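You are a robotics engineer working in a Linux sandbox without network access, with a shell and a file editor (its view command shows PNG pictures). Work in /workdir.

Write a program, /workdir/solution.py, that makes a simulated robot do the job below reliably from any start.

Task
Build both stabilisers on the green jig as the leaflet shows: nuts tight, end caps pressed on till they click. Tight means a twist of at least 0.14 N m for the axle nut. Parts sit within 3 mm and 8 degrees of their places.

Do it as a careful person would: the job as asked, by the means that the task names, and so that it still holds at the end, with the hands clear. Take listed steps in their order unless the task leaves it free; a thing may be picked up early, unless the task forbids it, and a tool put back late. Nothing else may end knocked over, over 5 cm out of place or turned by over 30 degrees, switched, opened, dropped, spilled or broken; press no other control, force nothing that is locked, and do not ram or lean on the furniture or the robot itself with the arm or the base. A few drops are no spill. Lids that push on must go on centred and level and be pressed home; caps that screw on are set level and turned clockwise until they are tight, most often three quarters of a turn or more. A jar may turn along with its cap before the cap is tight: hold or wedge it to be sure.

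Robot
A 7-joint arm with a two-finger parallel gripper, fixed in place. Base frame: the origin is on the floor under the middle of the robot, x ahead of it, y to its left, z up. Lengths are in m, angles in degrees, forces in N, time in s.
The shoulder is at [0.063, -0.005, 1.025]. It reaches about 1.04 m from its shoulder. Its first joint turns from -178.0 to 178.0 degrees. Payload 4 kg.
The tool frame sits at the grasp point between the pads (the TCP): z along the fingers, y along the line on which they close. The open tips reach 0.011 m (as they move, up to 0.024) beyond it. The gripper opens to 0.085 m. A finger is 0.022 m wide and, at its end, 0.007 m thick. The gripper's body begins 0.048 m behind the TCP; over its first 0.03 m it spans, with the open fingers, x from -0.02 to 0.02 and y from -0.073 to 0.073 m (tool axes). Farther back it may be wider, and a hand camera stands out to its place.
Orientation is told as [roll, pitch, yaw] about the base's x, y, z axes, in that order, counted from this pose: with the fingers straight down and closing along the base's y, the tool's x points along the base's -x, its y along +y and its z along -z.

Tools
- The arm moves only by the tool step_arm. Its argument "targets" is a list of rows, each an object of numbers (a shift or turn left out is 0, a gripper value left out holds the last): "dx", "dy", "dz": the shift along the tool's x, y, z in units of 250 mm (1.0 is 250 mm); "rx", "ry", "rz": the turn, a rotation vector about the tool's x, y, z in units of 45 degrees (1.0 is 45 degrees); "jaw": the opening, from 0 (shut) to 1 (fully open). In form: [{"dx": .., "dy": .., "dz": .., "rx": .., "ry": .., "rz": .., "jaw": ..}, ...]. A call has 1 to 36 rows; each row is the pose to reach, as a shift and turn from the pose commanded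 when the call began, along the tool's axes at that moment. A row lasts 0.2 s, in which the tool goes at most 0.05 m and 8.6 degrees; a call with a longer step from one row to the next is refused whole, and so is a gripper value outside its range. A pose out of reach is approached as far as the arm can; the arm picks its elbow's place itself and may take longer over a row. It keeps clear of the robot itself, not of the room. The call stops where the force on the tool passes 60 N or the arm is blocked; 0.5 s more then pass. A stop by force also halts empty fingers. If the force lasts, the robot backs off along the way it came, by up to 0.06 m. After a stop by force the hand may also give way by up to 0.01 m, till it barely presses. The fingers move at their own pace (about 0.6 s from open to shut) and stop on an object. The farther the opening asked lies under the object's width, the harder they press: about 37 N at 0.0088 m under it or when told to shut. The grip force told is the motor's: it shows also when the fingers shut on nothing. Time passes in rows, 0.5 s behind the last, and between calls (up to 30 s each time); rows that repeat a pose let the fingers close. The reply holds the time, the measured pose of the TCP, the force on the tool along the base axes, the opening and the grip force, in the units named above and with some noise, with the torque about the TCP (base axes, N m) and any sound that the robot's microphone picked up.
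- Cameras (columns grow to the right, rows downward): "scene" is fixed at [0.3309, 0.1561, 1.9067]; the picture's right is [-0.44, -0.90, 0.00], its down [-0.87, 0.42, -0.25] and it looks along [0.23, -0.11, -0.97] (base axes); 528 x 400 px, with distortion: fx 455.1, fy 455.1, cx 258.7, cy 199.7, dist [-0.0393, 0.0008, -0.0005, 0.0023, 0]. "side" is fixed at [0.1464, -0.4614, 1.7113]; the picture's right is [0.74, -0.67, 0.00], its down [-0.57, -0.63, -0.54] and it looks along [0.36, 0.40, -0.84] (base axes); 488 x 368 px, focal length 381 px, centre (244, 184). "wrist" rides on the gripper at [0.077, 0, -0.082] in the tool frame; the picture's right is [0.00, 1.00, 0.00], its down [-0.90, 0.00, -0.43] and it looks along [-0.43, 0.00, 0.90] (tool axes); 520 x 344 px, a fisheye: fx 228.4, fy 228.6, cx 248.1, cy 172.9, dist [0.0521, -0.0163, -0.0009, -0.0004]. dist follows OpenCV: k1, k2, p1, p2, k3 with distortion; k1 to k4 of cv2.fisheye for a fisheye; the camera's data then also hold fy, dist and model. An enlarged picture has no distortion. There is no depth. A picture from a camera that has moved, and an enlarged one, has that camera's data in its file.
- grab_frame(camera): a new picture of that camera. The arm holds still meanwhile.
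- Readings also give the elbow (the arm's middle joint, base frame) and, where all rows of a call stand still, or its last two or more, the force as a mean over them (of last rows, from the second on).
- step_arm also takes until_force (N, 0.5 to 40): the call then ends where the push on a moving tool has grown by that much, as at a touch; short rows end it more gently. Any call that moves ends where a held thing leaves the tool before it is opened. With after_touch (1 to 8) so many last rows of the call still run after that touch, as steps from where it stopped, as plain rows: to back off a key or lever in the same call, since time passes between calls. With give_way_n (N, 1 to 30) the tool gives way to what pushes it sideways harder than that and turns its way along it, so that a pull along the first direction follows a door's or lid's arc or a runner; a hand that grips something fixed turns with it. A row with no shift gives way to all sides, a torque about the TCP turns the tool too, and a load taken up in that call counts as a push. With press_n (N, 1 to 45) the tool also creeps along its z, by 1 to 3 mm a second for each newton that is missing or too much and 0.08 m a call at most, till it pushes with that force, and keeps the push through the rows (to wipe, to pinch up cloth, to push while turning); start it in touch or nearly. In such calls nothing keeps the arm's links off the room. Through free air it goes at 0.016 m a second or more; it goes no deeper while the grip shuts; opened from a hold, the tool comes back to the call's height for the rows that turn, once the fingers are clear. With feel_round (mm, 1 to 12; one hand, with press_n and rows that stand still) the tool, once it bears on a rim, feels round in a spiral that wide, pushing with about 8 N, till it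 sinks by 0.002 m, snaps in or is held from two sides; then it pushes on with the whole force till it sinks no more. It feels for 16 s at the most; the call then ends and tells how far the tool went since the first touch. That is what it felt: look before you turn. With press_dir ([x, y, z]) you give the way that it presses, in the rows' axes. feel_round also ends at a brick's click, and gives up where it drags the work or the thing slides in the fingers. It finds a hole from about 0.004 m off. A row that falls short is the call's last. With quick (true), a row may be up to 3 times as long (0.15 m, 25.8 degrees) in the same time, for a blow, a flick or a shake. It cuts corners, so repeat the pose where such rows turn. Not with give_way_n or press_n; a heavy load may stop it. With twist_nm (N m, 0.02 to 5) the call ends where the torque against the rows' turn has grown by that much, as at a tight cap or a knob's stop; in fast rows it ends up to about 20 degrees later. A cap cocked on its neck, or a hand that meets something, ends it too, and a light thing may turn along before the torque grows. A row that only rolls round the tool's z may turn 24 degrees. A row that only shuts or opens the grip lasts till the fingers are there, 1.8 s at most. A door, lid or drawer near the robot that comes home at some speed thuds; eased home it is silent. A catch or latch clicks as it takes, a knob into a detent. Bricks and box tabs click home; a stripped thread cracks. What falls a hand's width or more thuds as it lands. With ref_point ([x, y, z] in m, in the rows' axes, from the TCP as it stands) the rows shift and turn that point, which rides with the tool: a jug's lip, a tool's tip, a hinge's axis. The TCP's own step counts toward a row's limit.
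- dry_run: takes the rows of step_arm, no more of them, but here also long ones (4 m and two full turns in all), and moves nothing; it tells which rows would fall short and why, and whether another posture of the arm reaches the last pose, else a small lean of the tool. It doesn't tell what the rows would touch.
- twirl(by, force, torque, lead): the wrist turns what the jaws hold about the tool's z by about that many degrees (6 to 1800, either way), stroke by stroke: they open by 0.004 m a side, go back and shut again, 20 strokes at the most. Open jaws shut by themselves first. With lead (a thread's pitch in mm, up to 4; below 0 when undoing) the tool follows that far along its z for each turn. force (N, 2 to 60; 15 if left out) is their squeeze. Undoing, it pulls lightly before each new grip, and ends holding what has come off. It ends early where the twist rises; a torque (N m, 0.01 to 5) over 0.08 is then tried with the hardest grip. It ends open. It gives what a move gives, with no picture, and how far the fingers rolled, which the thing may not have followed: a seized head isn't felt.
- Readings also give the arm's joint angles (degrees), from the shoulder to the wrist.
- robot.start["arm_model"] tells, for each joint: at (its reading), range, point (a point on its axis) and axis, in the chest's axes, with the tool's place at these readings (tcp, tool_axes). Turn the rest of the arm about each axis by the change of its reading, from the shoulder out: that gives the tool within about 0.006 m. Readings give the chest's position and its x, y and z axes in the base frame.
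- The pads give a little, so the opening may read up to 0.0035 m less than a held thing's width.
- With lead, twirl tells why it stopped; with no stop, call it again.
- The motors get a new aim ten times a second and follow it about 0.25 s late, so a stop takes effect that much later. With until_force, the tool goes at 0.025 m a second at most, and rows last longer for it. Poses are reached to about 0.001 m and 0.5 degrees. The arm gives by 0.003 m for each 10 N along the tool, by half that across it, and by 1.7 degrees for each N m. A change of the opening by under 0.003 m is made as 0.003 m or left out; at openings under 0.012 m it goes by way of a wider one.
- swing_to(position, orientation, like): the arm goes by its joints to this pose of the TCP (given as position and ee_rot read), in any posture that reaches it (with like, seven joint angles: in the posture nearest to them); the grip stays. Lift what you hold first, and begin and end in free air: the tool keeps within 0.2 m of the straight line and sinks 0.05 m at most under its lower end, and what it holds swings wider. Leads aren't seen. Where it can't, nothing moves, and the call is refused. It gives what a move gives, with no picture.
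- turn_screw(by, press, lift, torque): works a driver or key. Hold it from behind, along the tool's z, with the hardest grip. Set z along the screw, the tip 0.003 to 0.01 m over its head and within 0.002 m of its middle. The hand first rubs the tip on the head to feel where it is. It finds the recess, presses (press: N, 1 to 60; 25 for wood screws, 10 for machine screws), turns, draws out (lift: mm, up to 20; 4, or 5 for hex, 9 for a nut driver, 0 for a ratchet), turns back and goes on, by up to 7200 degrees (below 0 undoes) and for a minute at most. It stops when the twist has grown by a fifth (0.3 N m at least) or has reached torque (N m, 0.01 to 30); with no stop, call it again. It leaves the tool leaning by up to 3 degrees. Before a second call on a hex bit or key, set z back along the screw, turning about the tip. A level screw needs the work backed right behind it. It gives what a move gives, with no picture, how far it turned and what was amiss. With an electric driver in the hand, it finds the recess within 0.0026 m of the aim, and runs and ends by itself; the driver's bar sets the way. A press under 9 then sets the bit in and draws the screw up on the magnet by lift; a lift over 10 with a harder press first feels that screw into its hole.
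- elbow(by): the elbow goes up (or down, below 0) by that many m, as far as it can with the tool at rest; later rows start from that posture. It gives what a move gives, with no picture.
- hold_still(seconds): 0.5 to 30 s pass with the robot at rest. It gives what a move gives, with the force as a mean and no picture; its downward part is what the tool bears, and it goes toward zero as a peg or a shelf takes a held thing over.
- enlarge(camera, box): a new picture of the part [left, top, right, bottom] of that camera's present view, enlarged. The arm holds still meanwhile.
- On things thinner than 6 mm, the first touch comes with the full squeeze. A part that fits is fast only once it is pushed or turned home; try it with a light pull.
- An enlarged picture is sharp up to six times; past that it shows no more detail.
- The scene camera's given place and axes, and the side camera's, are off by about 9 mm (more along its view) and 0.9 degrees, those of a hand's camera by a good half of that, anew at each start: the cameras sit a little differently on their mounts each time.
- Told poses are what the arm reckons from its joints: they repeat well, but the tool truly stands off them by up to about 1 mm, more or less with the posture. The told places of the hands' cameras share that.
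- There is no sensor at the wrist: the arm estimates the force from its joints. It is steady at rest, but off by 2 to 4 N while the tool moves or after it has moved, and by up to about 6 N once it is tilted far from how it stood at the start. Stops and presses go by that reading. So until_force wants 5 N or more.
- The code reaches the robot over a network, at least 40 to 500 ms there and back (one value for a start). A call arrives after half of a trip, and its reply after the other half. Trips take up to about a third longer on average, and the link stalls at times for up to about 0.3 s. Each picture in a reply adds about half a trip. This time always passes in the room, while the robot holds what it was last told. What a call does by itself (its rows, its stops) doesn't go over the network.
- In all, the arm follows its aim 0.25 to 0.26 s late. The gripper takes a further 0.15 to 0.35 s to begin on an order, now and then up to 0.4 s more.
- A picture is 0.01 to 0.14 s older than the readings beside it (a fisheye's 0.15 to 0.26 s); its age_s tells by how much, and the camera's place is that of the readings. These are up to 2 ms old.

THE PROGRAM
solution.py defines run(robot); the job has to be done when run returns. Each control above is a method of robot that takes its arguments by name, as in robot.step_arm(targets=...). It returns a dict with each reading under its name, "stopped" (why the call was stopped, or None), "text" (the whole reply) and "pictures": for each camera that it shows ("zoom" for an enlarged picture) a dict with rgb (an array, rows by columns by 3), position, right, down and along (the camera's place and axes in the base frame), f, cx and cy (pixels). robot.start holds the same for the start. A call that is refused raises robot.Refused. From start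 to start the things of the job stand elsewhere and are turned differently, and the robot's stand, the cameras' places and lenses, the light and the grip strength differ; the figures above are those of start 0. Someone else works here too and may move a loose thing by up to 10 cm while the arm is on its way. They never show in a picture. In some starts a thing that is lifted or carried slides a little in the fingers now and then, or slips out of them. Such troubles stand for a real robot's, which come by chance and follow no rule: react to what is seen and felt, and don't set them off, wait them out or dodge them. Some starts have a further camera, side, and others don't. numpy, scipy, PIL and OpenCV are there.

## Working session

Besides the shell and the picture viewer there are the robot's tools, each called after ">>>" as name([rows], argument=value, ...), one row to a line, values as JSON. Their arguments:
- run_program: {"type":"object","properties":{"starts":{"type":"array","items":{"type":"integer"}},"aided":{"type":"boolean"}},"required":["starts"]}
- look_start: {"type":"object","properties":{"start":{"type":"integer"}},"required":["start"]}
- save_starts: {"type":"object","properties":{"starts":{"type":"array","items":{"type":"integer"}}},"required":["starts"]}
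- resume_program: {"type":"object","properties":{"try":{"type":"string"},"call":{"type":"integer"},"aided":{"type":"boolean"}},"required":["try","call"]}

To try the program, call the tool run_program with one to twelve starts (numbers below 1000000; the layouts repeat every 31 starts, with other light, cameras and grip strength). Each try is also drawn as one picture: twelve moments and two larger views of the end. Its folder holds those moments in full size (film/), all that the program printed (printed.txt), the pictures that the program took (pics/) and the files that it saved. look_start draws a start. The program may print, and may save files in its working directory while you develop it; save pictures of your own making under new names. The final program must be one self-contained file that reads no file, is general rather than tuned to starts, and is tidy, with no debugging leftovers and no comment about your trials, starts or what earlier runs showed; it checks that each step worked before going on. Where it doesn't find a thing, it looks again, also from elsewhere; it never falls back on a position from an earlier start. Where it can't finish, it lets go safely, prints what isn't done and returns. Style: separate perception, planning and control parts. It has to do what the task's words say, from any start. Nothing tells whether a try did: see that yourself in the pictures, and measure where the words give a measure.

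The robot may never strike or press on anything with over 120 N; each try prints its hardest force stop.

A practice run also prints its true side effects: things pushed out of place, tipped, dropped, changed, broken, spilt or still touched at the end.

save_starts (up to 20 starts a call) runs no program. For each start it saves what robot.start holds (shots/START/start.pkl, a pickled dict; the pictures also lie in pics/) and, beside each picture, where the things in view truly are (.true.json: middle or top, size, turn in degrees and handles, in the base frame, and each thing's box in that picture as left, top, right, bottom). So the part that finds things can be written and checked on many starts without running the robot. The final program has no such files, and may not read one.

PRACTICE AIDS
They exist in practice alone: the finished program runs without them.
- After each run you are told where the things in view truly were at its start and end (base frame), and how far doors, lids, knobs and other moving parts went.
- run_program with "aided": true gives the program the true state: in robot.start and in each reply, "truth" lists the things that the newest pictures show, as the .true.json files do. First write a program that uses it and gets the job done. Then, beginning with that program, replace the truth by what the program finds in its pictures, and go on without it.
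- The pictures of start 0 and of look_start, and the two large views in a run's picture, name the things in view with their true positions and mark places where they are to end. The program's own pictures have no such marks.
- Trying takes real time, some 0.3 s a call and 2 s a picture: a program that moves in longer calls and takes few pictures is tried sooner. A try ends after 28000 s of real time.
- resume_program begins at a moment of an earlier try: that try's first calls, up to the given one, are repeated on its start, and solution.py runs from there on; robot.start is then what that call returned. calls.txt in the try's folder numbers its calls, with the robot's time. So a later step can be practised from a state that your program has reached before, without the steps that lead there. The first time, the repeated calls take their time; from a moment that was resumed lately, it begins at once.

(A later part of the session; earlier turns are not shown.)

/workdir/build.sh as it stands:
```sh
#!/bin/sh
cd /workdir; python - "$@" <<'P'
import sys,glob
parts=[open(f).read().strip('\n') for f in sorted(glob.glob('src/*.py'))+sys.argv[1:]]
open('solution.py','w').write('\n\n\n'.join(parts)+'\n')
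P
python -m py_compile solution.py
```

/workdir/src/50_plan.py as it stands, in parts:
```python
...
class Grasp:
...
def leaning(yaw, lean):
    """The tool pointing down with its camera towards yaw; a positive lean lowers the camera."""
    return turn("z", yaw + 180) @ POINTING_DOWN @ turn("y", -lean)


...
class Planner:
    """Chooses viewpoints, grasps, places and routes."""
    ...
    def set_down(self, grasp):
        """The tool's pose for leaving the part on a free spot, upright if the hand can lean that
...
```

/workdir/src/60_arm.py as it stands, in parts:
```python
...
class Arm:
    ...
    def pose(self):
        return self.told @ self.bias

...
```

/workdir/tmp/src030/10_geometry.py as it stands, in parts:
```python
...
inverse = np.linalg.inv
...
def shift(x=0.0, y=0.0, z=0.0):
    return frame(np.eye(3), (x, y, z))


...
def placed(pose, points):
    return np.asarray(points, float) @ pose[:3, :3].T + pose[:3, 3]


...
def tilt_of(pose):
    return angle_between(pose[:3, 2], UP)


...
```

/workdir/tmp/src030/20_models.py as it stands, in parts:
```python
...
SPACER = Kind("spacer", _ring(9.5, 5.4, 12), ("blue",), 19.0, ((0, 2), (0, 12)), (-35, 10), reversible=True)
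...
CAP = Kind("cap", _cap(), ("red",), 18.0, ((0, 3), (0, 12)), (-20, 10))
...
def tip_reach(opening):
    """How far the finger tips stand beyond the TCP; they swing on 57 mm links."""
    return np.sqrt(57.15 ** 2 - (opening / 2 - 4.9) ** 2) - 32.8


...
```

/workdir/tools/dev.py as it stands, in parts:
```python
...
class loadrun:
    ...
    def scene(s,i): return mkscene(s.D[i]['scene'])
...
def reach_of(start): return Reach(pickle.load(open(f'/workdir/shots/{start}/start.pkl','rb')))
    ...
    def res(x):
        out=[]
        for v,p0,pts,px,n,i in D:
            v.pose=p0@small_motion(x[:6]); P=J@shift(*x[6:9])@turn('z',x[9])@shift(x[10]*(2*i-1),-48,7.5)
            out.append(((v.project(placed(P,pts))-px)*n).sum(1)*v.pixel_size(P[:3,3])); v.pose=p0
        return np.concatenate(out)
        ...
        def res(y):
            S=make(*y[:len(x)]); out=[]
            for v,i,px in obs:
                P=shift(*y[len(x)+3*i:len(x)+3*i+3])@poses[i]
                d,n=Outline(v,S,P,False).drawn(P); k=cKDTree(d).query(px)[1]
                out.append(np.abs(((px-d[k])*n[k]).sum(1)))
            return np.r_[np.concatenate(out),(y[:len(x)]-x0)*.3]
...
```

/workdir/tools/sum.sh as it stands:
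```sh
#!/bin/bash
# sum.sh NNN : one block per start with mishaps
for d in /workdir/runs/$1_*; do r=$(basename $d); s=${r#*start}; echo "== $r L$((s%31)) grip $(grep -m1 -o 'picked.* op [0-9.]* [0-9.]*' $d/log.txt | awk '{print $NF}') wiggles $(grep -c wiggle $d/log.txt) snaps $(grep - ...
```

```bash
cd /workdir; cat > tmp/sd2.py <<'E'
exec(open('/workdir/tools/dev.py').read())
runs=[d for d in sorted(glob.glob('/workdir/runs/030_*')) if '31013' not in d][int(sys.argv[1])::2]
for d in runs:
    r=os.path.basename(d); V=loadrun(r); R=reach_of(int(r.split('start')[1])%31); out=[]
    for K,lean,nf in [(SPACER,-65,8),(CAP,-75,16)]:
        n=[i for i,x in enumerate(V.D) if len(x['scene']['fitted'])==nf][0]; sc=V.scene(n); P=Planner(R,sc); J=inverse(sc.jig)
        part=min([p for p in sc.loose if p.kind is K],key=lambda p:placed(J,p.middle)[0]); sc.loose.remove(part)
        tool=shift(0,*np.mean(K.grip,axis=0))@leaning(90,lean)@shift(0,0,4-tip_reach(K.width))
        g=Grasp(K,shift(*part.middle),inverse(tool),K.width,K.width+16,K.width-3)
        t=time.time(); res=P.set_down(g)
        out.append(f"{K.name[:3]}{lean}:"+('NONE' if res is None else ','.join(str(int(x)) for x in placed(J,res[1].middle)[:2])+' fall %.0f t%.0f'%(placed(res[0]@g.part,K.shape.hull)[:,2].min()-res[1].pose[2,3],tilt_of(res[0]@g.part)))+f'/{time.time()-t:.0f}s')
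    print(r[-3:],*out,flush=True)
E
export OMP_NUM_THREADS=1 OPENBLAS_NUM_THREADS=1; time (python tmp/sd2.py 0 & python tmp/sd2.py 1; wait)
```

```text
172 spa-65:-400,-80 fall 5 t3/2s cap-75:-400,-179 fall 3 t13/1s
171 spa-65:379,-140 fall 5 t3/2s cap-75:379,-140 fall 3 t13/1s
173 spa-65:-399,-80 fall 5 t3/2s cap-75:-380,-180 fall 3 t13/1s
174 spa-65:259,-119 fall 9 t3/2s cap-75:-380,-159 fall 7 t13/2s
193 spa-65:380,-140 fall 5 t3/2s cap-75:380,-140 fall 3 t13/1s
196 spa-65:-479,-160 fall 9 t3/2s cap-75:380,-160 fall 3 t13/1s
200 spa-65:-39,-160 fall 9 t3/2s cap-75:-39,-160 fall 7 t13/1s
201 spa-65:-420,-80 fall 9 t3/2s cap-75:-179,60 fall 7 t13/1s
005 spa-65:379,-140 fall 5 t3/2s cap-75:-380,-159 fall 7 t13/1s
004 spa-65:379,-120 fall 5 t3/2s cap-75:380,-140 fall 3 t13/1s
012 spa-65:380,-159 fall 5 t3/2s cap-75:380,-159 fall 3 t13/1s
real	0m21.314s
user	0m37.129s
sys	0m0.713s
```

```bash
cd /workdir; ./build.sh exp/devhead.py; cp solution.py tmp/sol031.py
```

```text
(no output)
```

>>> run_program(starts=[31013,196,62007,62010,62013,62014,62015,93004,93016,93003,93001,93012])

```text
start 31013: the program ran to its end; ended at 1510 s after 590 calls; force stops 0; side effects: none; picture: runs/032_start31013/film.png
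truly, at the start (base frame, m): stabiliser jig middle [0.456, 0.484, 0.818], turned -45.0 degrees; axle bolt middle [0.028, 0.549, 0.747], turned -78.0 degrees; brass bush middle [0.124, 0.651, 0.771], turned -48.0 degrees; stabiliser wheel middle [-0.009, 0.75, 0.769], turned 68.0 degrees; wide washer middle [0.196, 0.647, 0.762], turned -48.0 degrees; wide washer middle [0.159, 0.613, 0.762], turned -48.0 degrees; spacer middle [0.277, 0.414, 0.746], turned 176.0 degrees; cranked bracket middle [0.229, 0.549, 0.796], turned -48.0 degrees; axle bolt middle [0.414, 0.335, 0.784], turned 70.0 degrees; brass bush middle [0.617, 0.154, 0.771], turned -45.0 degrees; stabiliser wheel middle [0.614, 0.02, 0.768], turned 61.0 degrees; wide washer middle [0.615, 0.226, 0.762], turned -45.0 degrees; wide washer middle [0.58, 0.191, 0.762], turned -45.0 degrees; spacer middle [0.472, 0.147, 0.746], turned -14.0 degrees; cranked bracket middle [0.519, 0.264, 0.796], turned -45.0 degrees; axle nut middle [0.071, 0.501, 0.745], turned 153.0 degrees
truly, at the end (base frame, m): stabiliser jig middle [0.456, 0.484, 0.818], turned -45.0 degrees; axle bolt middle [0.372, 0.502, 0.807], turned -49.0 degrees; brass bush middle [0.372, 0.502, 0.79], turned -71.0 degrees; stabiliser wheel middle [0.372, 0.501, 0.79], turned 38.0 degrees; wide washer middle [0.372, 0.502, 0.811], turned -52.0 degrees; wide washer middle [0.372, 0.502, 0.829], turned -55.0 degrees; spacer middle [0.372, 0.502, 0.818], turned 171.0 degrees; cranked bracket middle [0.419, 0.55, 0.856], turned -45.0 degrees; axle bolt middle [0.474, 0.4, 0.807], turned 70.0 degrees; brass bush middle [0.473, 0.401, 0.79], turned -17.0 degrees; stabiliser wheel middle [0.473, 0.4, 0.79], turned 57.0 degrees; wide washer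 middle [0.473, 0.401, 0.829], turned -54.0 degrees; spacer middle [0.473, 0.401, 0.818], turned -17.0 degrees; cranked bracket middle [0.522, 0.448, 0.856], turned -46.0 degrees; axle nut middle [0.372, 0.502, 0.835], turned 114.0 degrees; end cap middle [0.372, 0.502, 0.851], turned -156.0 degrees
Both stabilisers are built.

start 196: the program ran to its end; ended at 1498 s after 691 calls; force stops 0; side effects: none; picture: runs/032_start196/film.png
truly, at the start (base frame, m): stabiliser jig middle [0.491, 0.449, 0.818], turned -45.0 degrees; axle bolt middle [0.187, 0.436, 0.784], turned -33.0 degrees; brass bush middle [0.161, 0.61, 0.771], turned -45.0 degrees; stabiliser wheel middle [0.122, 0.707, 0.77], turned -119.0 degrees; wide washer middle [0.233, 0.608, 0.762], turned -45.0 degrees; wide washer middle [0.198, 0.573, 0.762], turned -45.0 degrees; spacer middle [-0.015, 0.628, 0.746], turned 93.0 degrees; cranked bracket middle [0.272, 0.512, 0.796], turned -45.0 degrees; axle bolt middle [0.68, 0.16, 0.796], turned -44.0 degrees; brass bush middle [0.65, 0.126, 0.771], turned -44.0 degrees; stabiliser wheel middle [0.741, 0.02, 0.77], turned -61.0 degrees; wide washer middle [0.648, 0.199, 0.762], turned -44.0 degrees; wide washer middle [0.613, 0.163, 0.762], turned -44.0 degrees; spacer middle [0.568, 0.074, 0.749], turned -43.0 degrees; cranked bracket middle [0.551, 0.236, 0.796], turned -44.0 degrees; axle nut middle [0.1, 0.573, 0.757], turned 142.0 degrees
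truly, at the end (base frame, m): stabiliser jig middle [0.491, 0.449, 0.818], turned -45.0 degrees; axle bolt middle [0.407, 0.467, 0.807], turned -50.0 degrees; brass bush middle [0.407, 0.467, 0.79], turned -66.0 degrees; stabiliser wheel middle [0.407, 0.467, 0.79], turned -161.0 degrees; wide washer middle [0.407, 0.467, 0.811], turned -64.0 degrees; wide washer middle [0.407, 0.467, 0.829], turned -61.0 degrees; cranked bracket middle [0.455, 0.514, 0.856], turned -46.0 degrees; axle bolt middle [0.509, 0.365, 0.807], turned -50.0 degrees; brass bush middle [0.509, 0.365, 0.79], turned -23.0 degrees; stabiliser wheel middle [0.51, 0.365, 0.79], turned -21.0 degrees; wide washer middle [0.509, 0.365, 0.811], turned -44.0 degrees; wide washer middle [0.509, 0.365, 0.829], turned -32.0 degrees; spacer middle [0.509, 0.365, 0.818], turned -77.0 degrees; cranked bracket middle [0.557, 0.413, 0.856], turned -45.0 degrees; axle nut middle [0.407, 0.467, 0.835], turned -6.0 degrees; end cap middle [0.407, 0.467, 0.852], turned -137.0 degrees
Trying again: the bush slipped out of the fingers.
Trying again: the bush is not on the jig.
Trying again: the bracket slipped out of the fingers.
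Trying again: the fingers missed the nut.
Both stabilisers are built.

start 62007: the program ran to its end; ended at 1525 s after 628 calls; force stops 0; side effects: none; picture: runs/032_start62007/film.png
truly, at the start (base frame, m): stabiliser jig middle [0.491, 0.52, 0.818], turned -45.0 degrees; axle bolt middle [0.028, 0.804, 0.784], turned 14.0 degrees; brass bush middle [0.168, 0.677, 0.771], turned -46.0 degrees; stabiliser wheel middle [0.107, 0.74, 0.77], turned -46.0 degrees; wide washer middle [0.24, 0.674, 0.762], turned -46.0 degrees; wide washer middle [0.204, 0.64, 0.762], turned -46.0 degrees; spacer middle [0.148, 0.536, 0.746], turned -136.0 degrees; cranked bracket middle [0.277, 0.578, 0.796], turned -46.0 degrees; axle bolt middle [0.616, 0.293, 0.796], turned 85.0 degrees; brass bush middle [0.66, 0.207, 0.771], turned -47.0 degrees; stabiliser wheel middle [0.771, 0.074, 0.767], turned 119.0 degrees; wide washer middle [0.661, 0.279, 0.762], turned -47.0 degrees; wide washer middle [0.625, 0.245, 0.762], turned -47.0 degrees; spacer middle [0.486, 0.209, 0.746], turned 168.0 degrees; cranked bracket middle [0.566, 0.32, 0.796], turned -47.0 degrees; axle nut middle [0.283, 0.689, 0.749], turned -134.0 degrees
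truly, at the end (base frame, m): stabiliser jig middle [0.491, 0.52, 0.818], turned -45.0 degrees; axle bolt middle [0.407, 0.537, 0.807], turned 70.0 degrees; brass bush middle [0.407, 0.537, 0.79], turned -103.0 degrees; stabiliser wheel middle [0.406, 0.537, 0.79], turned -25.0 degrees; wide washer middle [0.407, 0.537, 0.829], turned -56.0 degrees; spacer middle [0.407, 0.538, 0.818], turned -150.0 degrees; cranked bracket middle [0.455, 0.585, 0.856], turned -46.0 degrees; axle bolt middle [0.509, 0.436, 0.807], turned 130.0 degrees; brass bush middle [0.509, 0.435, 0.79], turned -32.0 degrees; stabiliser wheel middle [0.508, 0.435, 0.79], turned 156.0 degrees; wide washer middle [0.509, 0.435, 0.811], turned -46.0 degrees; wide washer middle [0.509, 0.436, 0.829], turned -29.0 degrees; spacer middle [0.509, 0.435, 0.818], turned 157.0 degrees; cranked bracket middle [0.557, 0.483, 0.856], turned -45.0 degrees; axle nut middle [0.407, 0.537, 0.835], turned -135.0 degrees; end cap middle [0.407, 0.537, 0.851], turned 63.0 degrees
Trying again: the fingers missed the wheel.
Both stabilisers are built.

start 62010: the program ran to its end; ended at 1429 s after 625 calls; force stops 0; side effects: none; picture: runs/032_start62010/film.png
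truly, at the start (base frame, m): stabiliser jig middle [0.491, 0.449, 0.818], turned -45.0 degrees; axle bolt middle [0.187, 0.436, 0.784], turned -33.0 degrees; brass bush middle [0.161, 0.61, 0.771], turned -45.0 degrees; stabiliser wheel middle [0.122, 0.707, 0.77], turned -119.0 degrees; wide washer middle [0.233, 0.608, 0.762], turned -45.0 degrees; wide washer middle [0.198, 0.573, 0.762], turned -45.0 degrees; spacer middle [-0.015, 0.628, 0.746], turned 93.0 degrees; cranked bracket middle [0.272, 0.512, 0.796], turned -45.0 degrees; axle bolt middle [0.68, 0.16, 0.796], turned -44.0 degrees; brass bush middle [0.65, 0.126, 0.771], turned -44.0 degrees; stabiliser wheel middle [0.741, 0.02, 0.77], turned -61.0 degrees; wide washer middle [0.648, 0.199, 0.762], turned -44.0 degrees; wide washer middle [0.613, 0.163, 0.762], turned -44.0 degrees; spacer middle [0.568, 0.074, 0.749], turned -43.0 degrees; cranked bracket middle [0.551, 0.236, 0.796], turned -44.0 degrees; axle nut middle [0.1, 0.573, 0.757], turned 142.0 degrees
truly, at the end (base frame, m): stabiliser jig middle [0.491, 0.449, 0.818], turned -45.0 degrees; axle bolt middle [0.407, 0.467, 0.807], turned -110.0 degrees; brass bush middle [0.408, 0.467, 0.79], turned -54.0 degrees; stabiliser wheel middle [0.408, 0.467, 0.79], turned -148.0 degrees; wide washer middle [0.407, 0.467, 0.811], turned -68.0 degrees; wide washer middle [0.407, 0.466, 0.829], turned -51.0 degrees; cranked bracket middle [0.455, 0.514, 0.856], turned -45.0 degrees; axle bolt middle [0.509, 0.365, 0.807], turned -50.0 degrees; brass bush middle [0.509, 0.365, 0.79], turned -25.0 degrees; stabiliser wheel middle [0.509, 0.364, 0.79], turned -18.0 degrees; wide washer middle [0.509, 0.365, 0.829], turned -41.0 degrees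; spacer middle [0.509, 0.365, 0.818], turned -45.0 degrees; cranked bracket middle [0.557, 0.412, 0.856], turned -46.0 degrees; axle nut middle [0.407, 0.467, 0.835], turned -19.0 degrees; end cap middle [0.407, 0.467, 0.851], turned -115.0 degrees; axle nut middle [0.509, 0.365, 0.835], turned 101.0 degrees
Both stabilisers are built.

start 62013: the program ran to its end; ended at 1392 s after 585 calls; force stops 0; side effects: none; picture: runs/032_start62013/film.png
truly, at the start (base frame, m): stabiliser jig middle [0.456, 0.484, 0.818], turned -45.0 degrees; axle bolt middle [0.028, 0.549, 0.747], turned -78.0 degrees; brass bush middle [0.124, 0.651, 0.771], turned -48.0 degrees; stabiliser wheel middle [-0.009, 0.75, 0.769], turned 68.0 degrees; wide washer middle [0.196, 0.647, 0.762], turned -48.0 degrees; wide washer middle [0.159, 0.613, 0.762], turned -48.0 degrees; spacer middle [0.277, 0.414, 0.746], turned 176.0 degrees; cranked bracket middle [0.229, 0.549, 0.796], turned -48.0 degrees; axle bolt middle [0.414, 0.335, 0.784], turned 70.0 degrees; brass bush middle [0.617, 0.154, 0.771], turned -45.0 degrees; stabiliser wheel middle [0.614, 0.02, 0.768], turned 61.0 degrees; wide washer middle [0.615, 0.226, 0.762], turned -45.0 degrees; wide washer middle [0.58, 0.191, 0.762], turned -45.0 degrees; spacer middle [0.472, 0.147, 0.746], turned -14.0 degrees; cranked bracket middle [0.519, 0.264, 0.796], turned -45.0 degrees; axle nut middle [0.071, 0.501, 0.745], turned 153.0 degrees
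truly, at the end (base frame, m): stabiliser jig middle [0.456, 0.484, 0.818], turned -45.0 degrees; axle bolt middle [0.372, 0.502, 0.807], turned -50.0 degrees; brass bush middle [0.372, 0.502, 0.79], turned -67.0 degrees; stabiliser wheel middle [0.371, 0.502, 0.79], turned -61.0 degrees; wide washer middle [0.372, 0.502, 0.811], turned -58.0 degrees; wide washer middle [0.371, 0.502, 0.829], turned -56.0 degrees; spacer middle [0.371, 0.502, 0.818], turned 164.0 degrees; cranked bracket middle [0.42, 0.55, 0.856], turned -46.0 degrees; axle bolt middle [0.474, 0.4, 0.807], turned 10.0 degrees; brass bush middle [0.474, 0.4, 0.79], turned -11.0 degrees; stabiliser wheel middle [0.474, 0.4, 0.79], turned 59.0 degrees; wide washer middle [0.473, 0.4, 0.829], turned -27.0 degrees; cranked bracket middle [0.522, 0.448, 0.856], turned -45.0 degrees; axle nut middle [0.372, 0.502, 0.835], turned 99.0 degrees; end cap middle [0.372, 0.502, 0.851], turned -157.0 degrees; axle nut middle [0.474, 0.4, 0.835], turned 38.0 degrees
Both stabilisers are built.

start 62014: the program ran to its end; ended at 1574 s after 637 calls; force stops 0; side effects: none; picture: runs/032_start62014/film.png
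truly, at the start (base frame, m): stabiliser jig middle [0.456, 0.555, 0.818], turned -45.0 degrees; axle bolt middle [0.045, 0.607, 0.784], turned 106.0 degrees; brass bush middle [0.117, 0.733, 0.771], turned -51.0 degrees; stabiliser wheel middle [-0.005, 0.734, 0.768], turned -56.0 degrees; wide washer middle [0.188, 0.724, 0.762], turned -51.0 degrees; wide washer middle [0.149, 0.693, 0.762], turned -51.0 degrees; spacer middle [0.248, 0.708, 0.749], turned -51.0 degrees; cranked bracket middle [0.216, 0.625, 0.796], turned -51.0 degrees; axle bolt middle [0.583, 0.202, 0.796], turned 73.0 degrees; brass bush middle [0.617, 0.225, 0.771], turned -45.0 degrees; stabiliser wheel middle [0.679, 0.163, 0.77], turned -45.0 degrees; wide washer middle [0.615, 0.297, 0.762], turned -45.0 degrees; wide washer middle [0.58, 0.262, 0.762], turned -45.0 degrees; spacer middle [0.563, 0.123, 0.746], turned -133.0 degrees; cranked bracket middle [0.519, 0.335, 0.796], turned -45.0 degrees; axle nut middle [0.109, 0.559, 0.745], turned 19.0 degrees
truly, at the end (base frame, m): stabiliser jig middle [0.456, 0.555, 0.818], turned -45.0 degrees; axle bolt middle [0.372, 0.573, 0.807], turned 71.0 degrees; brass bush middle [0.372, 0.572, 0.79], turned -82.0 degrees; stabiliser wheel middle [0.372, 0.572, 0.79], turned -106.0 degrees; wide washer middle [0.372, 0.573, 0.811], turned -28.0 degrees; wide washer middle [0.372, 0.573, 0.829], turned -49.0 degrees; spacer middle [0.372, 0.573, 0.818], turned -77.0 degrees; cranked bracket middle [0.419, 0.621, 0.856], turned -44.0 degrees; axle bolt middle [0.474, 0.471, 0.807], turned 130.0 degrees; brass bush middle [0.473, 0.471, 0.79], turned 17.0 degrees; stabiliser wheel middle [0.473, 0.471, 0.79], turned -19.0 degrees; wide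 washer middle [0.474, 0.471, 0.811], turned -27.0 degrees; wide washer middle [0.474, 0.471, 0.829], turned -13.0 degrees; spacer middle [0.474, 0.471, 0.818], turned -120.0 degrees; cranked bracket middle [0.522, 0.519, 0.856], turned -46.0 degrees; axle nut middle [0.372, 0.573, 0.835], turned -11.0 degrees
Both stabilisers are built.

start 62015: the program ran to its end; ended at 1436 s after 668 calls; force stops 0; side effects: none; picture: runs/032_start62015/film.png
truly, at the start (base frame, m): stabiliser jig middle [0.456, 0.484, 0.818], turned -45.0 degrees; axle bolt middle [0.168, 0.783, 0.77], turned 62.0 degrees; brass bush middle [0.129, 0.636, 0.771], turned -46.0 degrees; stabiliser wheel middle [0.017, 0.784, 0.766], turned 38.0 degrees; wide washer middle [0.201, 0.634, 0.762], turned -46.0 degrees; wide washer middle [0.165, 0.599, 0.762], turned -46.0 degrees; spacer middle [0.15, 0.446, 0.746], turned -22.0 degrees; cranked bracket middle [0.238, 0.537, 0.796], turned -46.0 degrees; axle bolt middle [0.451, 0.126, 0.784], turned 22.0 degrees; brass bush middle [0.619, 0.161, 0.771], turned -42.0 degrees; stabiliser wheel middle [0.684, 0.102, 0.77], turned -42.0 degrees; wide washer middle [0.613, 0.233, 0.762], turned -42.0 degrees; wide washer middle [0.58, 0.195, 0.762], turned -42.0 degrees; spacer middle [0.56, 0.081, 0.749], turned -42.0 degrees; cranked bracket middle [0.515, 0.266, 0.796], turned -42.0 degrees; axle nut middle [0.274, 0.335, 0.745], turned -71.0 degrees
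truly, at the end (base frame, m): stabiliser jig middle [0.456, 0.484, 0.818], turned -45.0 degrees; axle bolt middle [0.372, 0.502, 0.807], turned 130.0 degrees; brass bush middle [0.372, 0.502, 0.79], turned -65.0 degrees; stabiliser wheel middle [0.371, 0.501, 0.79], turned 21.0 degrees; wide washer middle [0.372, 0.502, 0.811], turned -47.0 degrees; wide washer middle [0.372, 0.502, 0.829], turned -51.0 degrees; spacer middle [0.372, 0.502, 0.818], turned -32.0 degrees; cranked bracket middle [0.42, 0.55, 0.856], turned -45.0 degrees; axle bolt middle [0.474, 0.4, 0.807], turned 70.0 degrees; brass bush middle [0.474, 0.4, 0.79], turned 15.0 degrees; stabiliser wheel middle [0.473, 0.4, 0.79], turned -11.0 degrees; wide washer middle [0.474, 0.401, 0.811], turned -38.0 degrees; wide washer middle [0.473, 0.4, 0.829], turned -27.0 degrees; spacer middle [0.473, 0.4, 0.818], turned -73.0 degrees; cranked bracket middle [0.522, 0.448, 0.856], turned -46.0 degrees; axle nut middle [0.372, 0.502, 0.835], turned -135.0 degrees
Trying again: the fingers missed the cap.
Both stabilisers are built.

start 93004: the program ran to its end; ended at 1254 s after 583 calls; force stops 0; side effects: none; picture: runs/032_start93004/film.png
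truly, at the start (base frame, m): stabiliser jig middle [0.491, 0.52, 0.818], turned -45.0 degrees; axle bolt middle [0.286, 0.419, 0.784], turned -89.0 degrees; brass bush middle [0.162, 0.669, 0.771], turned -45.0 degrees; stabiliser wheel middle [0.081, 0.761, 0.77], turned -71.0 degrees; wide washer middle [0.235, 0.668, 0.762], turned -45.0 degrees; wide washer middle [0.199, 0.632, 0.762], turned -45.0 degrees; spacer middle [0.217, 0.458, 0.746], turned 103.0 degrees; cranked bracket middle [0.273, 0.572, 0.796], turned -45.0 degrees; axle bolt middle [0.618, 0.283, 0.796], turned 136.0 degrees; brass bush middle [0.666, 0.195, 0.771], turned -42.0 degrees; stabiliser wheel middle [0.72, 0.095, 0.77], turned 47.0 degrees; wide washer middle [0.661, 0.267, 0.762], turned -42.0 degrees; wide washer middle [0.627, 0.23, 0.762], turned -42.0 degrees; spacer middle [0.339, 0.356, 0.746], turned -157.0 degrees; cranked bracket middle [0.563, 0.3, 0.796], turned -42.0 degrees; axle nut middle [0.202, 0.729, 0.757], turned 155.0 degrees
truly, at the end (base frame, m): stabiliser jig middle [0.492, 0.52, 0.818], turned -45.0 degrees; axle bolt middle [0.407, 0.537, 0.807], turned -110.0 degrees; brass bush middle [0.407, 0.537, 0.79], turned -88.0 degrees; stabiliser wheel middle [0.407, 0.536, 0.79], turned -131.0 degrees; wide washer middle [0.407, 0.537, 0.811], turned -49.0 degrees; wide washer middle [0.407, 0.538, 0.829], turned -31.0 degrees; spacer middle [0.407, 0.537, 0.818], turned 93.0 degrees; cranked bracket middle [0.455, 0.585, 0.856], turned -46.0 degrees; axle bolt middle [0.509, 0.436, 0.807], turned -170.0 degrees; brass bush middle [0.51, 0.435, 0.79], turned -33.0 degrees; stabiliser wheel middle [0.509, 0.435, 0.79], turned 88.0 degrees; wide washer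 middle [0.509, 0.435, 0.829], turned -19.0 degrees; spacer middle [0.509, 0.435, 0.818], turned -178.0 degrees; cranked bracket middle [0.557, 0.483, 0.856], turned -46.0 degrees; axle nut middle [0.407, 0.537, 0.835], turned 99.0 degrees; end cap middle [0.407, 0.537, 0.851], turned 85.0 degrees
Trying again: the nut slipped out of the fingers.
Trying again: the nut is not on the jig.
Both stabilisers are built.

start 93016: the program ran to its end; ended at 1268 s after 579 calls; force stops 0; side effects: none; picture: runs/032_start93016/film.png
truly, at the start (base frame, m): stabiliser jig middle [0.456, 0.484, 0.818], turned -45.0 degrees; axle bolt middle [0.047, 0.63, 0.796], turned -159.0 degrees; brass bush middle [0.103, 0.654, 0.771], turned -50.0 degrees; stabiliser wheel middle [0.004, 0.776, 0.77], turned 91.0 degrees; wide washer middle [0.175, 0.646, 0.762], turned -50.0 degrees; wide washer middle [0.137, 0.614, 0.762], turned -50.0 degrees; spacer middle [0.27, 0.427, 0.746], turned 21.0 degrees; cranked bracket middle [0.205, 0.547, 0.796], turned -50.0 degrees; axle bolt middle [0.354, 0.269, 0.784], turned 136.0 degrees; brass bush middle [0.62, 0.163, 0.771], turned -44.0 degrees; stabiliser wheel middle [0.692, 0.032, 0.77], turned -117.0 degrees; wide washer middle [0.618, 0.235, 0.762], turned -44.0 degrees; wide washer middle [0.583, 0.199, 0.762], turned -44.0 degrees; spacer middle [0.52, 0.125, 0.746], turned -54.0 degrees; cranked bracket middle [0.521, 0.271, 0.796], turned -44.0 degrees; axle nut middle [0.312, 0.693, 0.745], turned -88.0 degrees
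truly, at the end (base frame, m): stabiliser jig middle [0.456, 0.484, 0.818], turned -45.0 degrees; axle bolt middle [0.372, 0.502, 0.807], turned -169.0 degrees; brass bush middle [0.372, 0.502, 0.79], turned -88.0 degrees; stabiliser wheel middle [0.372, 0.501, 0.79], turned 88.0 degrees; wide washer middle [0.372, 0.502, 0.811], turned -52.0 degrees; wide washer middle [0.372, 0.502, 0.829], turned -47.0 degrees; cranked bracket middle [0.419, 0.55, 0.856], turned -44.0 degrees; axle bolt middle [0.474, 0.4, 0.807], turned 130.0 degrees; brass bush middle [0.474, 0.4, 0.79], turned -25.0 degrees; stabiliser wheel middle [0.474, 0.4, 0.79], turned -84.0 degrees; wide washer middle [0.474, 0.401, 0.811], turned -23.0 degrees; wide washer middle [0.474, 0.4, 0.829], turned -25.0 degrees; spacer middle [0.474, 0.401, 0.818], turned -68.0 degrees; cranked bracket middle [0.522, 0.448, 0.856], turned -46.0 degrees; axle nut middle [0.372, 0.502, 0.835], turned -128.0 degrees; end cap middle [0.372, 0.502, 0.851], turned 24.0 degrees
Both stabilisers are built.

start 93003: the program ran to its end; ended at 1465 s after 630 calls; force stops 0; side effects: none; picture: runs/032_start93003/film.png
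truly, at the start (base frame, m): stabiliser jig middle [0.456, 0.484, 0.818], turned -45.0 degrees; axle bolt middle [0.067, 0.644, 0.796], turned 57.0 degrees; brass bush middle [0.115, 0.66, 0.771], turned -46.0 degrees; stabiliser wheel middle [-0.024, 0.697, 0.77], turned -118.0 degrees; wide washer middle [0.188, 0.658, 0.762], turned -46.0 degrees; wide washer middle [0.152, 0.623, 0.762], turned -46.0 degrees; spacer middle [0.198, 0.605, 0.758], turned 54.0 degrees; cranked bracket middle [0.225, 0.561, 0.796], turned -46.0 degrees; axle bolt middle [0.755, 0.03, 0.784], turned -66.0 degrees; brass bush middle [0.627, 0.171, 0.771], turned -43.0 degrees; stabiliser wheel middle [0.636, 0.054, 0.77], turned 41.0 degrees; wide washer middle [0.624, 0.243, 0.762], turned -43.0 degrees; wide washer middle [0.59, 0.207, 0.762], turned -43.0 degrees; spacer middle [0.452, 0.164, 0.746], turned 12.0 degrees; cranked bracket middle [0.527, 0.278, 0.796], turned -43.0 degrees; axle nut middle [0.135, 0.468, 0.745], turned -4.0 degrees
truly, at the end (base frame, m): stabiliser jig middle [0.456, 0.484, 0.818], turned -45.0 degrees; axle bolt middle [0.372, 0.502, 0.807], turned 10.0 degrees; brass bush middle [0.372, 0.502, 0.79], turned -66.0 degrees; stabiliser wheel middle [0.372, 0.501, 0.79], turned 170.0 degrees; wide washer middle [0.372, 0.502, 0.829], turned -32.0 degrees; cranked bracket middle [0.42, 0.55, 0.856], turned -45.0 degrees; axle bolt middle [0.474, 0.4, 0.807], turned -49.0 degrees; brass bush middle [0.474, 0.4, 0.79], turned 24.0 degrees; stabiliser wheel middle [0.474, 0.4, 0.79], turned 80.0 degrees; wide washer middle [0.474, 0.4, 0.811], turned -28.0 degrees; wide washer middle [0.474, 0.4, 0.829], turned -28.0 degrees; spacer middle [0.474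, 0.4, 0.818], turned 23.0 degrees; cranked bracket middle [0.521, 0.449, 0.856], turned -44.0 degrees; axle nut middle [0.372, 0.502, 0.835], turned -79.0 degrees; end cap middle [0.372, 0.502, 0.851], turned 40.0 degrees; axle nut middle [0.474, 0.4, 0.835], turned -17.0 degrees
Trying again: the bush is stuck above its seat.
Both stabilisers are built.

start 93001: the program ran to its end; ended at 1419 s after 631 calls; force stops 0; side effects: none; picture: runs/032_start93001/film.png
truly, at the start (base frame, m): stabiliser jig middle [0.35, 0.449, 0.818], turned -45.0 degrees; axle bolt middle [-0.041, 0.545, 0.784], turned -173.0 degrees; brass bush middle [0.008, 0.625, 0.771], turned -33.0 degrees; stabiliser wheel middle [-0.139, 0.708, 0.768], turned 40.0 degrees; wide washer middle [0.079, 0.638, 0.762], turned -33.0 degrees; wide washer middle [0.051, 0.596, 0.762], turned -33.0 degrees; spacer middle [0.021, 0.404, 0.746], turned -24.0 degrees; cranked bracket middle [0.135, 0.551, 0.796], turned -33.0 degrees; axle bolt middle [0.391, 0.053, 0.784], turned -16.0 degrees; brass bush middle [0.511, 0.119, 0.771], turned -45.0 degrees; stabiliser wheel middle [0.618, -0.034, 0.766], turned -142.0 degrees; wide washer middle [0.509, 0.191, 0.762], turned -45.0 degrees; wide washer middle [0.474, 0.156, 0.762], turned -45.0 degrees; spacer middle [0.368, 0.126, 0.746], turned 33.0 degrees; cranked bracket middle [0.413, 0.229, 0.796], turned -45.0 degrees; axle nut middle [0.06, 0.499, 0.757], turned 147.0 degrees
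truly, at the end (base frame, m): stabiliser jig middle [0.35, 0.449, 0.818], turned -45.0 degrees; axle bolt middle [0.266, 0.467, 0.807], turned 130.0 degrees; brass bush middle [0.266, 0.467, 0.79], turned -65.0 degrees; stabiliser wheel middle [0.265, 0.466, 0.79], turned 11.0 degrees; wide washer middle [0.266, 0.466, 0.811], turned -25.0 degrees; wide washer middle [0.266, 0.467, 0.829], turned -47.0 degrees; spacer middle [0.266, 0.467, 0.818], turned -116.0 degrees; cranked bracket middle [0.314, 0.514, 0.856], turned -45.0 degrees; axle bolt middle [0.368, 0.365, 0.807], turned 10.0 degrees; brass bush middle [0.368, 0.365, 0.79], turned -21.0 degrees; stabiliser wheel middle [0.368, 0.365, 0.79], turned -49.0 degrees; wide washer middle [0.367, 0.365, 0.811], turned -18.0 degrees; wide washer middle [0.368, 0.365, 0.829], turned -13.0 degrees; spacer middle [0.368, 0.365, 0.818], turned 31.0 degrees; cranked bracket middle [0.415, 0.413, 0.856], turned -45.0 degrees; axle nut middle [0.266, 0.467, 0.835], turned 162.0 degrees
Trying again: the fingers missed the nut.
Trying again: the fingers missed the nut.
Both stabilisers are built.

start 93012: the program ran to its end; ended at 1407 s after 566 calls; force stops 0; side effects: none; picture: runs/032_start93012/film.png
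truly, at the start (base frame, m): stabiliser jig middle [0.421, 0.449, 0.818], turned -45.0 degrees; axle bolt middle [0.086, 0.46, 0.784], turned -105.0 degrees; brass bush middle [0.091, 0.61, 0.771], turned -45.0 degrees; stabiliser wheel middle [-0.063, 0.66, 0.77], turned -2.0 degrees; wide washer middle [0.163, 0.608, 0.762], turned -45.0 degrees; wide washer middle [0.127, 0.573, 0.762], turned -45.0 degrees; spacer middle [0.168, 0.547, 0.758], turned 150.0 degrees; cranked bracket middle [0.201, 0.512, 0.796], turned -45.0 degrees; axle bolt middle [0.378, 0.204, 0.784], turned -72.0 degrees; brass bush middle [0.581, 0.119, 0.771], turned -45.0 degrees; stabiliser wheel middle [0.677, -0.024, 0.768], turned -144.0 degrees; wide washer middle [0.58, 0.191, 0.762], turned -45.0 degrees; wide washer middle [0.544, 0.156, 0.762], turned -45.0 degrees; spacer middle [0.481, 0.167, 0.758], turned -15.0 degrees; cranked bracket middle [0.484, 0.229, 0.796], turned -45.0 degrees; axle nut middle [0.251, 0.406, 0.745], turned -164.0 degrees
truly, at the end (base frame, m): stabiliser jig middle [0.421, 0.449, 0.818], turned -45.0 degrees; axle bolt middle [0.337, 0.467, 0.807], turned -109.0 degrees; brass bush middle [0.336, 0.467, 0.79], turned -75.0 degrees; stabiliser wheel middle [0.336, 0.467, 0.79], turned -47.0 degrees; wide washer middle [0.337, 0.467, 0.811], turned -47.0 degrees; wide washer middle [0.336, 0.467, 0.829], turned -31.0 degrees; spacer middle [0.337, 0.467, 0.818], turned 63.0 degrees; cranked bracket middle [0.384, 0.515, 0.856], turned -46.0 degrees; axle bolt middle [0.438, 0.365, 0.807], turned -110.0 degrees; brass bush middle [0.438, 0.365, 0.79], turned -26.0 degrees; stabiliser wheel middle [0.439, 0.365, 0.79], turned -63.0 degrees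; wide washer middle [0.438, 0.365, 0.811], turned -44.0 degrees; wide washer middle [0.438, 0.365, 0.829], turned -41.0 degrees; spacer middle [0.438, 0.365, 0.818], turned 74.0 degrees; cranked bracket middle [0.486, 0.413, 0.856], turned -45.0 degrees; axle nut middle [0.337, 0.467, 0.835], turned 158.0 degrees
Both stabilisers are built.
```

```bash
cd /workdir; tools/sum.sh 031; grep -h "] cal" runs/031_*/log.txt | cut -d']' -f2-
```

```text
tools/sum.sh: line 3: 031_: value too great for base (error token is "031_")
grep: runs/031_*/log.txt: No such file or directory
```

```bash
cd /workdir; ls; cat build.sh; tools/sum.sh 032 | head -80; grep -h "] cal" runs/032_*/log.txt | head -30
```

```text
__pycache__
build.sh
exp
pics
runs
shots
solution.py
src
start0
tmp
tools
#!/bin/sh
cd /workdir; python - "$@" <<'P'
import sys,glob
parts=[open(f).read().strip('\n') for f in sorted(glob.glob('src/*.py'))+sys.argv[1:]]
open('solution.py','w').write('\n\n\n'.join(parts)+'\n')
P
python -m py_compile solution.py
== 032_start196 L10 grip 21.10 wiggles 5 snaps 2 stagings 3 [3303 t1498 c691 v125] END
[c143 v39] bush slipped;[c146 v40] bush is not on the jig;[c397 v80] bracket slipped;[c532 v101] fingers missed the nut;
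== 032_start31013 L13 grip 20.80 wiggles 3 snaps 2 stagings 1 [3256 t1510 c590 v105] END

== 032_start62007 L7 grip 31.80 wiggles 7 snaps 2 stagings 2 [3393 t1525 c628 v112] END
[c228 v51] fingers missed the wheel;
== 032_start62010 L10 grip 38.20 wiggles 2 snaps 2 stagings 3 [3199 t1429 c625 v110] END

== 032_start62013 L13 grip 45.10 wiggles 1 snaps 2 stagings 1 [3324 t1392 c585 v106] END

== 032_start62014 L14 grip 28.90 wiggles 6 snaps 2 stagings 3 [3444 t1573 c637 v113] END

== 032_start62015 L15 grip 32.80 wiggles 0 snaps 2 stagings 4 [3505 t1436 c668 v121] END
[c599 v109] fingers missed the cap;
== 032_start93001 L1 grip 36.50 wiggles 0 snaps 2 stagings 0 [3171 t1419 c631 v124] END
[c428 v84] fingers missed the nut;[c446 v88] fingers missed the nut;
== 032_start93003 L3 grip 39.20 wiggles 15 snaps 2 stagings 0 [3336 t1465 c630 v107] END
[c163 v42] bush is stuck above its seat;
== 032_start93004 L4 grip 39.90 wiggles 2 snaps 2 stagings 0 [3018 t1254 c583 v106] END
[c468 v88] nut slipped;[c471 v89] nut is not on the jig;
== 032_start93012 L12 grip 43.90 wiggles 0 snaps 2 stagings 0 [3141 t1407 c566 v102] END

== 032_start93016 L16 grip 22.90 wiggles 6 snaps 2 stagings 0 [3111 t1268 c579 v101] END

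[56 t41 c28 v9] cal 8 [-2.4 -1.7 -2.8  0.6 -0.2 -0.2] [-0.  -0.1 -0.1 -0.3  0.1 -0.2  0. ] 0.05
[73 t53 c28 v9] cal 8 [-5.5 -5.4  2.3 -0.5  0.1 -0.1] [ 0.   0.2 -1.   0.5  2.7  0.5 -0. ] 0.05
[63 t52 c28 v9] cal 8 [-4.7 -3.6 -5.6 -0.1  0.2 -0.1] [-0.  -0.   1.1 -0.1 -0.4 -0.3  0. ] 0.03
[58 t46 c28 v9] cal 8 [-3.   4.6 11.6 -0.4  0.2  0.6] [-0.   0.4 -0.6  0.1 -0.   0.  -0. ] 0.05
[65 t49 c31 v10] cal 8 [ 0.2  3.1  8.5 -0.5 -0.  -0.1] [-0.   0.2 -0.2  0.  -0.4 -0.1 -0. ] 0.04
[73 t54 c31 v10] cal 8 [ 1.2  0.1  8.4 -0.2 -0.8 -0.2] [ 0.  -0.2  0.2 -0.5 -0.1  0.7  0. ] 0.04
[69 t45 c31 v10] cal 8 [-4.5  4.9  4.3 -0.3 -0.6 -0.2] [-0.   0.1 -0.1 -0.4  0.3 -0.2 -0. ] 0.05
[71 t48 c31 v10] cal 8 [ 1.2 -0.2 11.8 -0.6  0.5 -0.2] [-0.   0.5  0.  -0.1  0.2 -0.6  0. ] 0.04
[75 t53 c31 v10] cal 8 [-0.6  2.9  1.5 -0.1  0.   0.2] [-0.   0.1  0.1 -0.7  0.4 -0.7 -0. ] 0.07
[58 t42 c28 v9] cal 8 [-0.7  1.   1.4 -0.1  0.3  0. ] [-0.  -0.1  0.4 -0.  -0.   0.1 -0. ] 0.05
[83 t58 c31 v10] cal 8 [-5.1  0.5  9.8 -0.5  0.5  0.3] [ 0.  -0.1  1.  -0.  -0.1  0.7 -0. ] 0.06
[64 t41 c28 v9] cal 8 [  1.3  -0.1 -10.9  -0.1  -0.9   0.1] [ 0.   1.  -0.5  0.5  0.2 -0.1  0. ] 0.06
```

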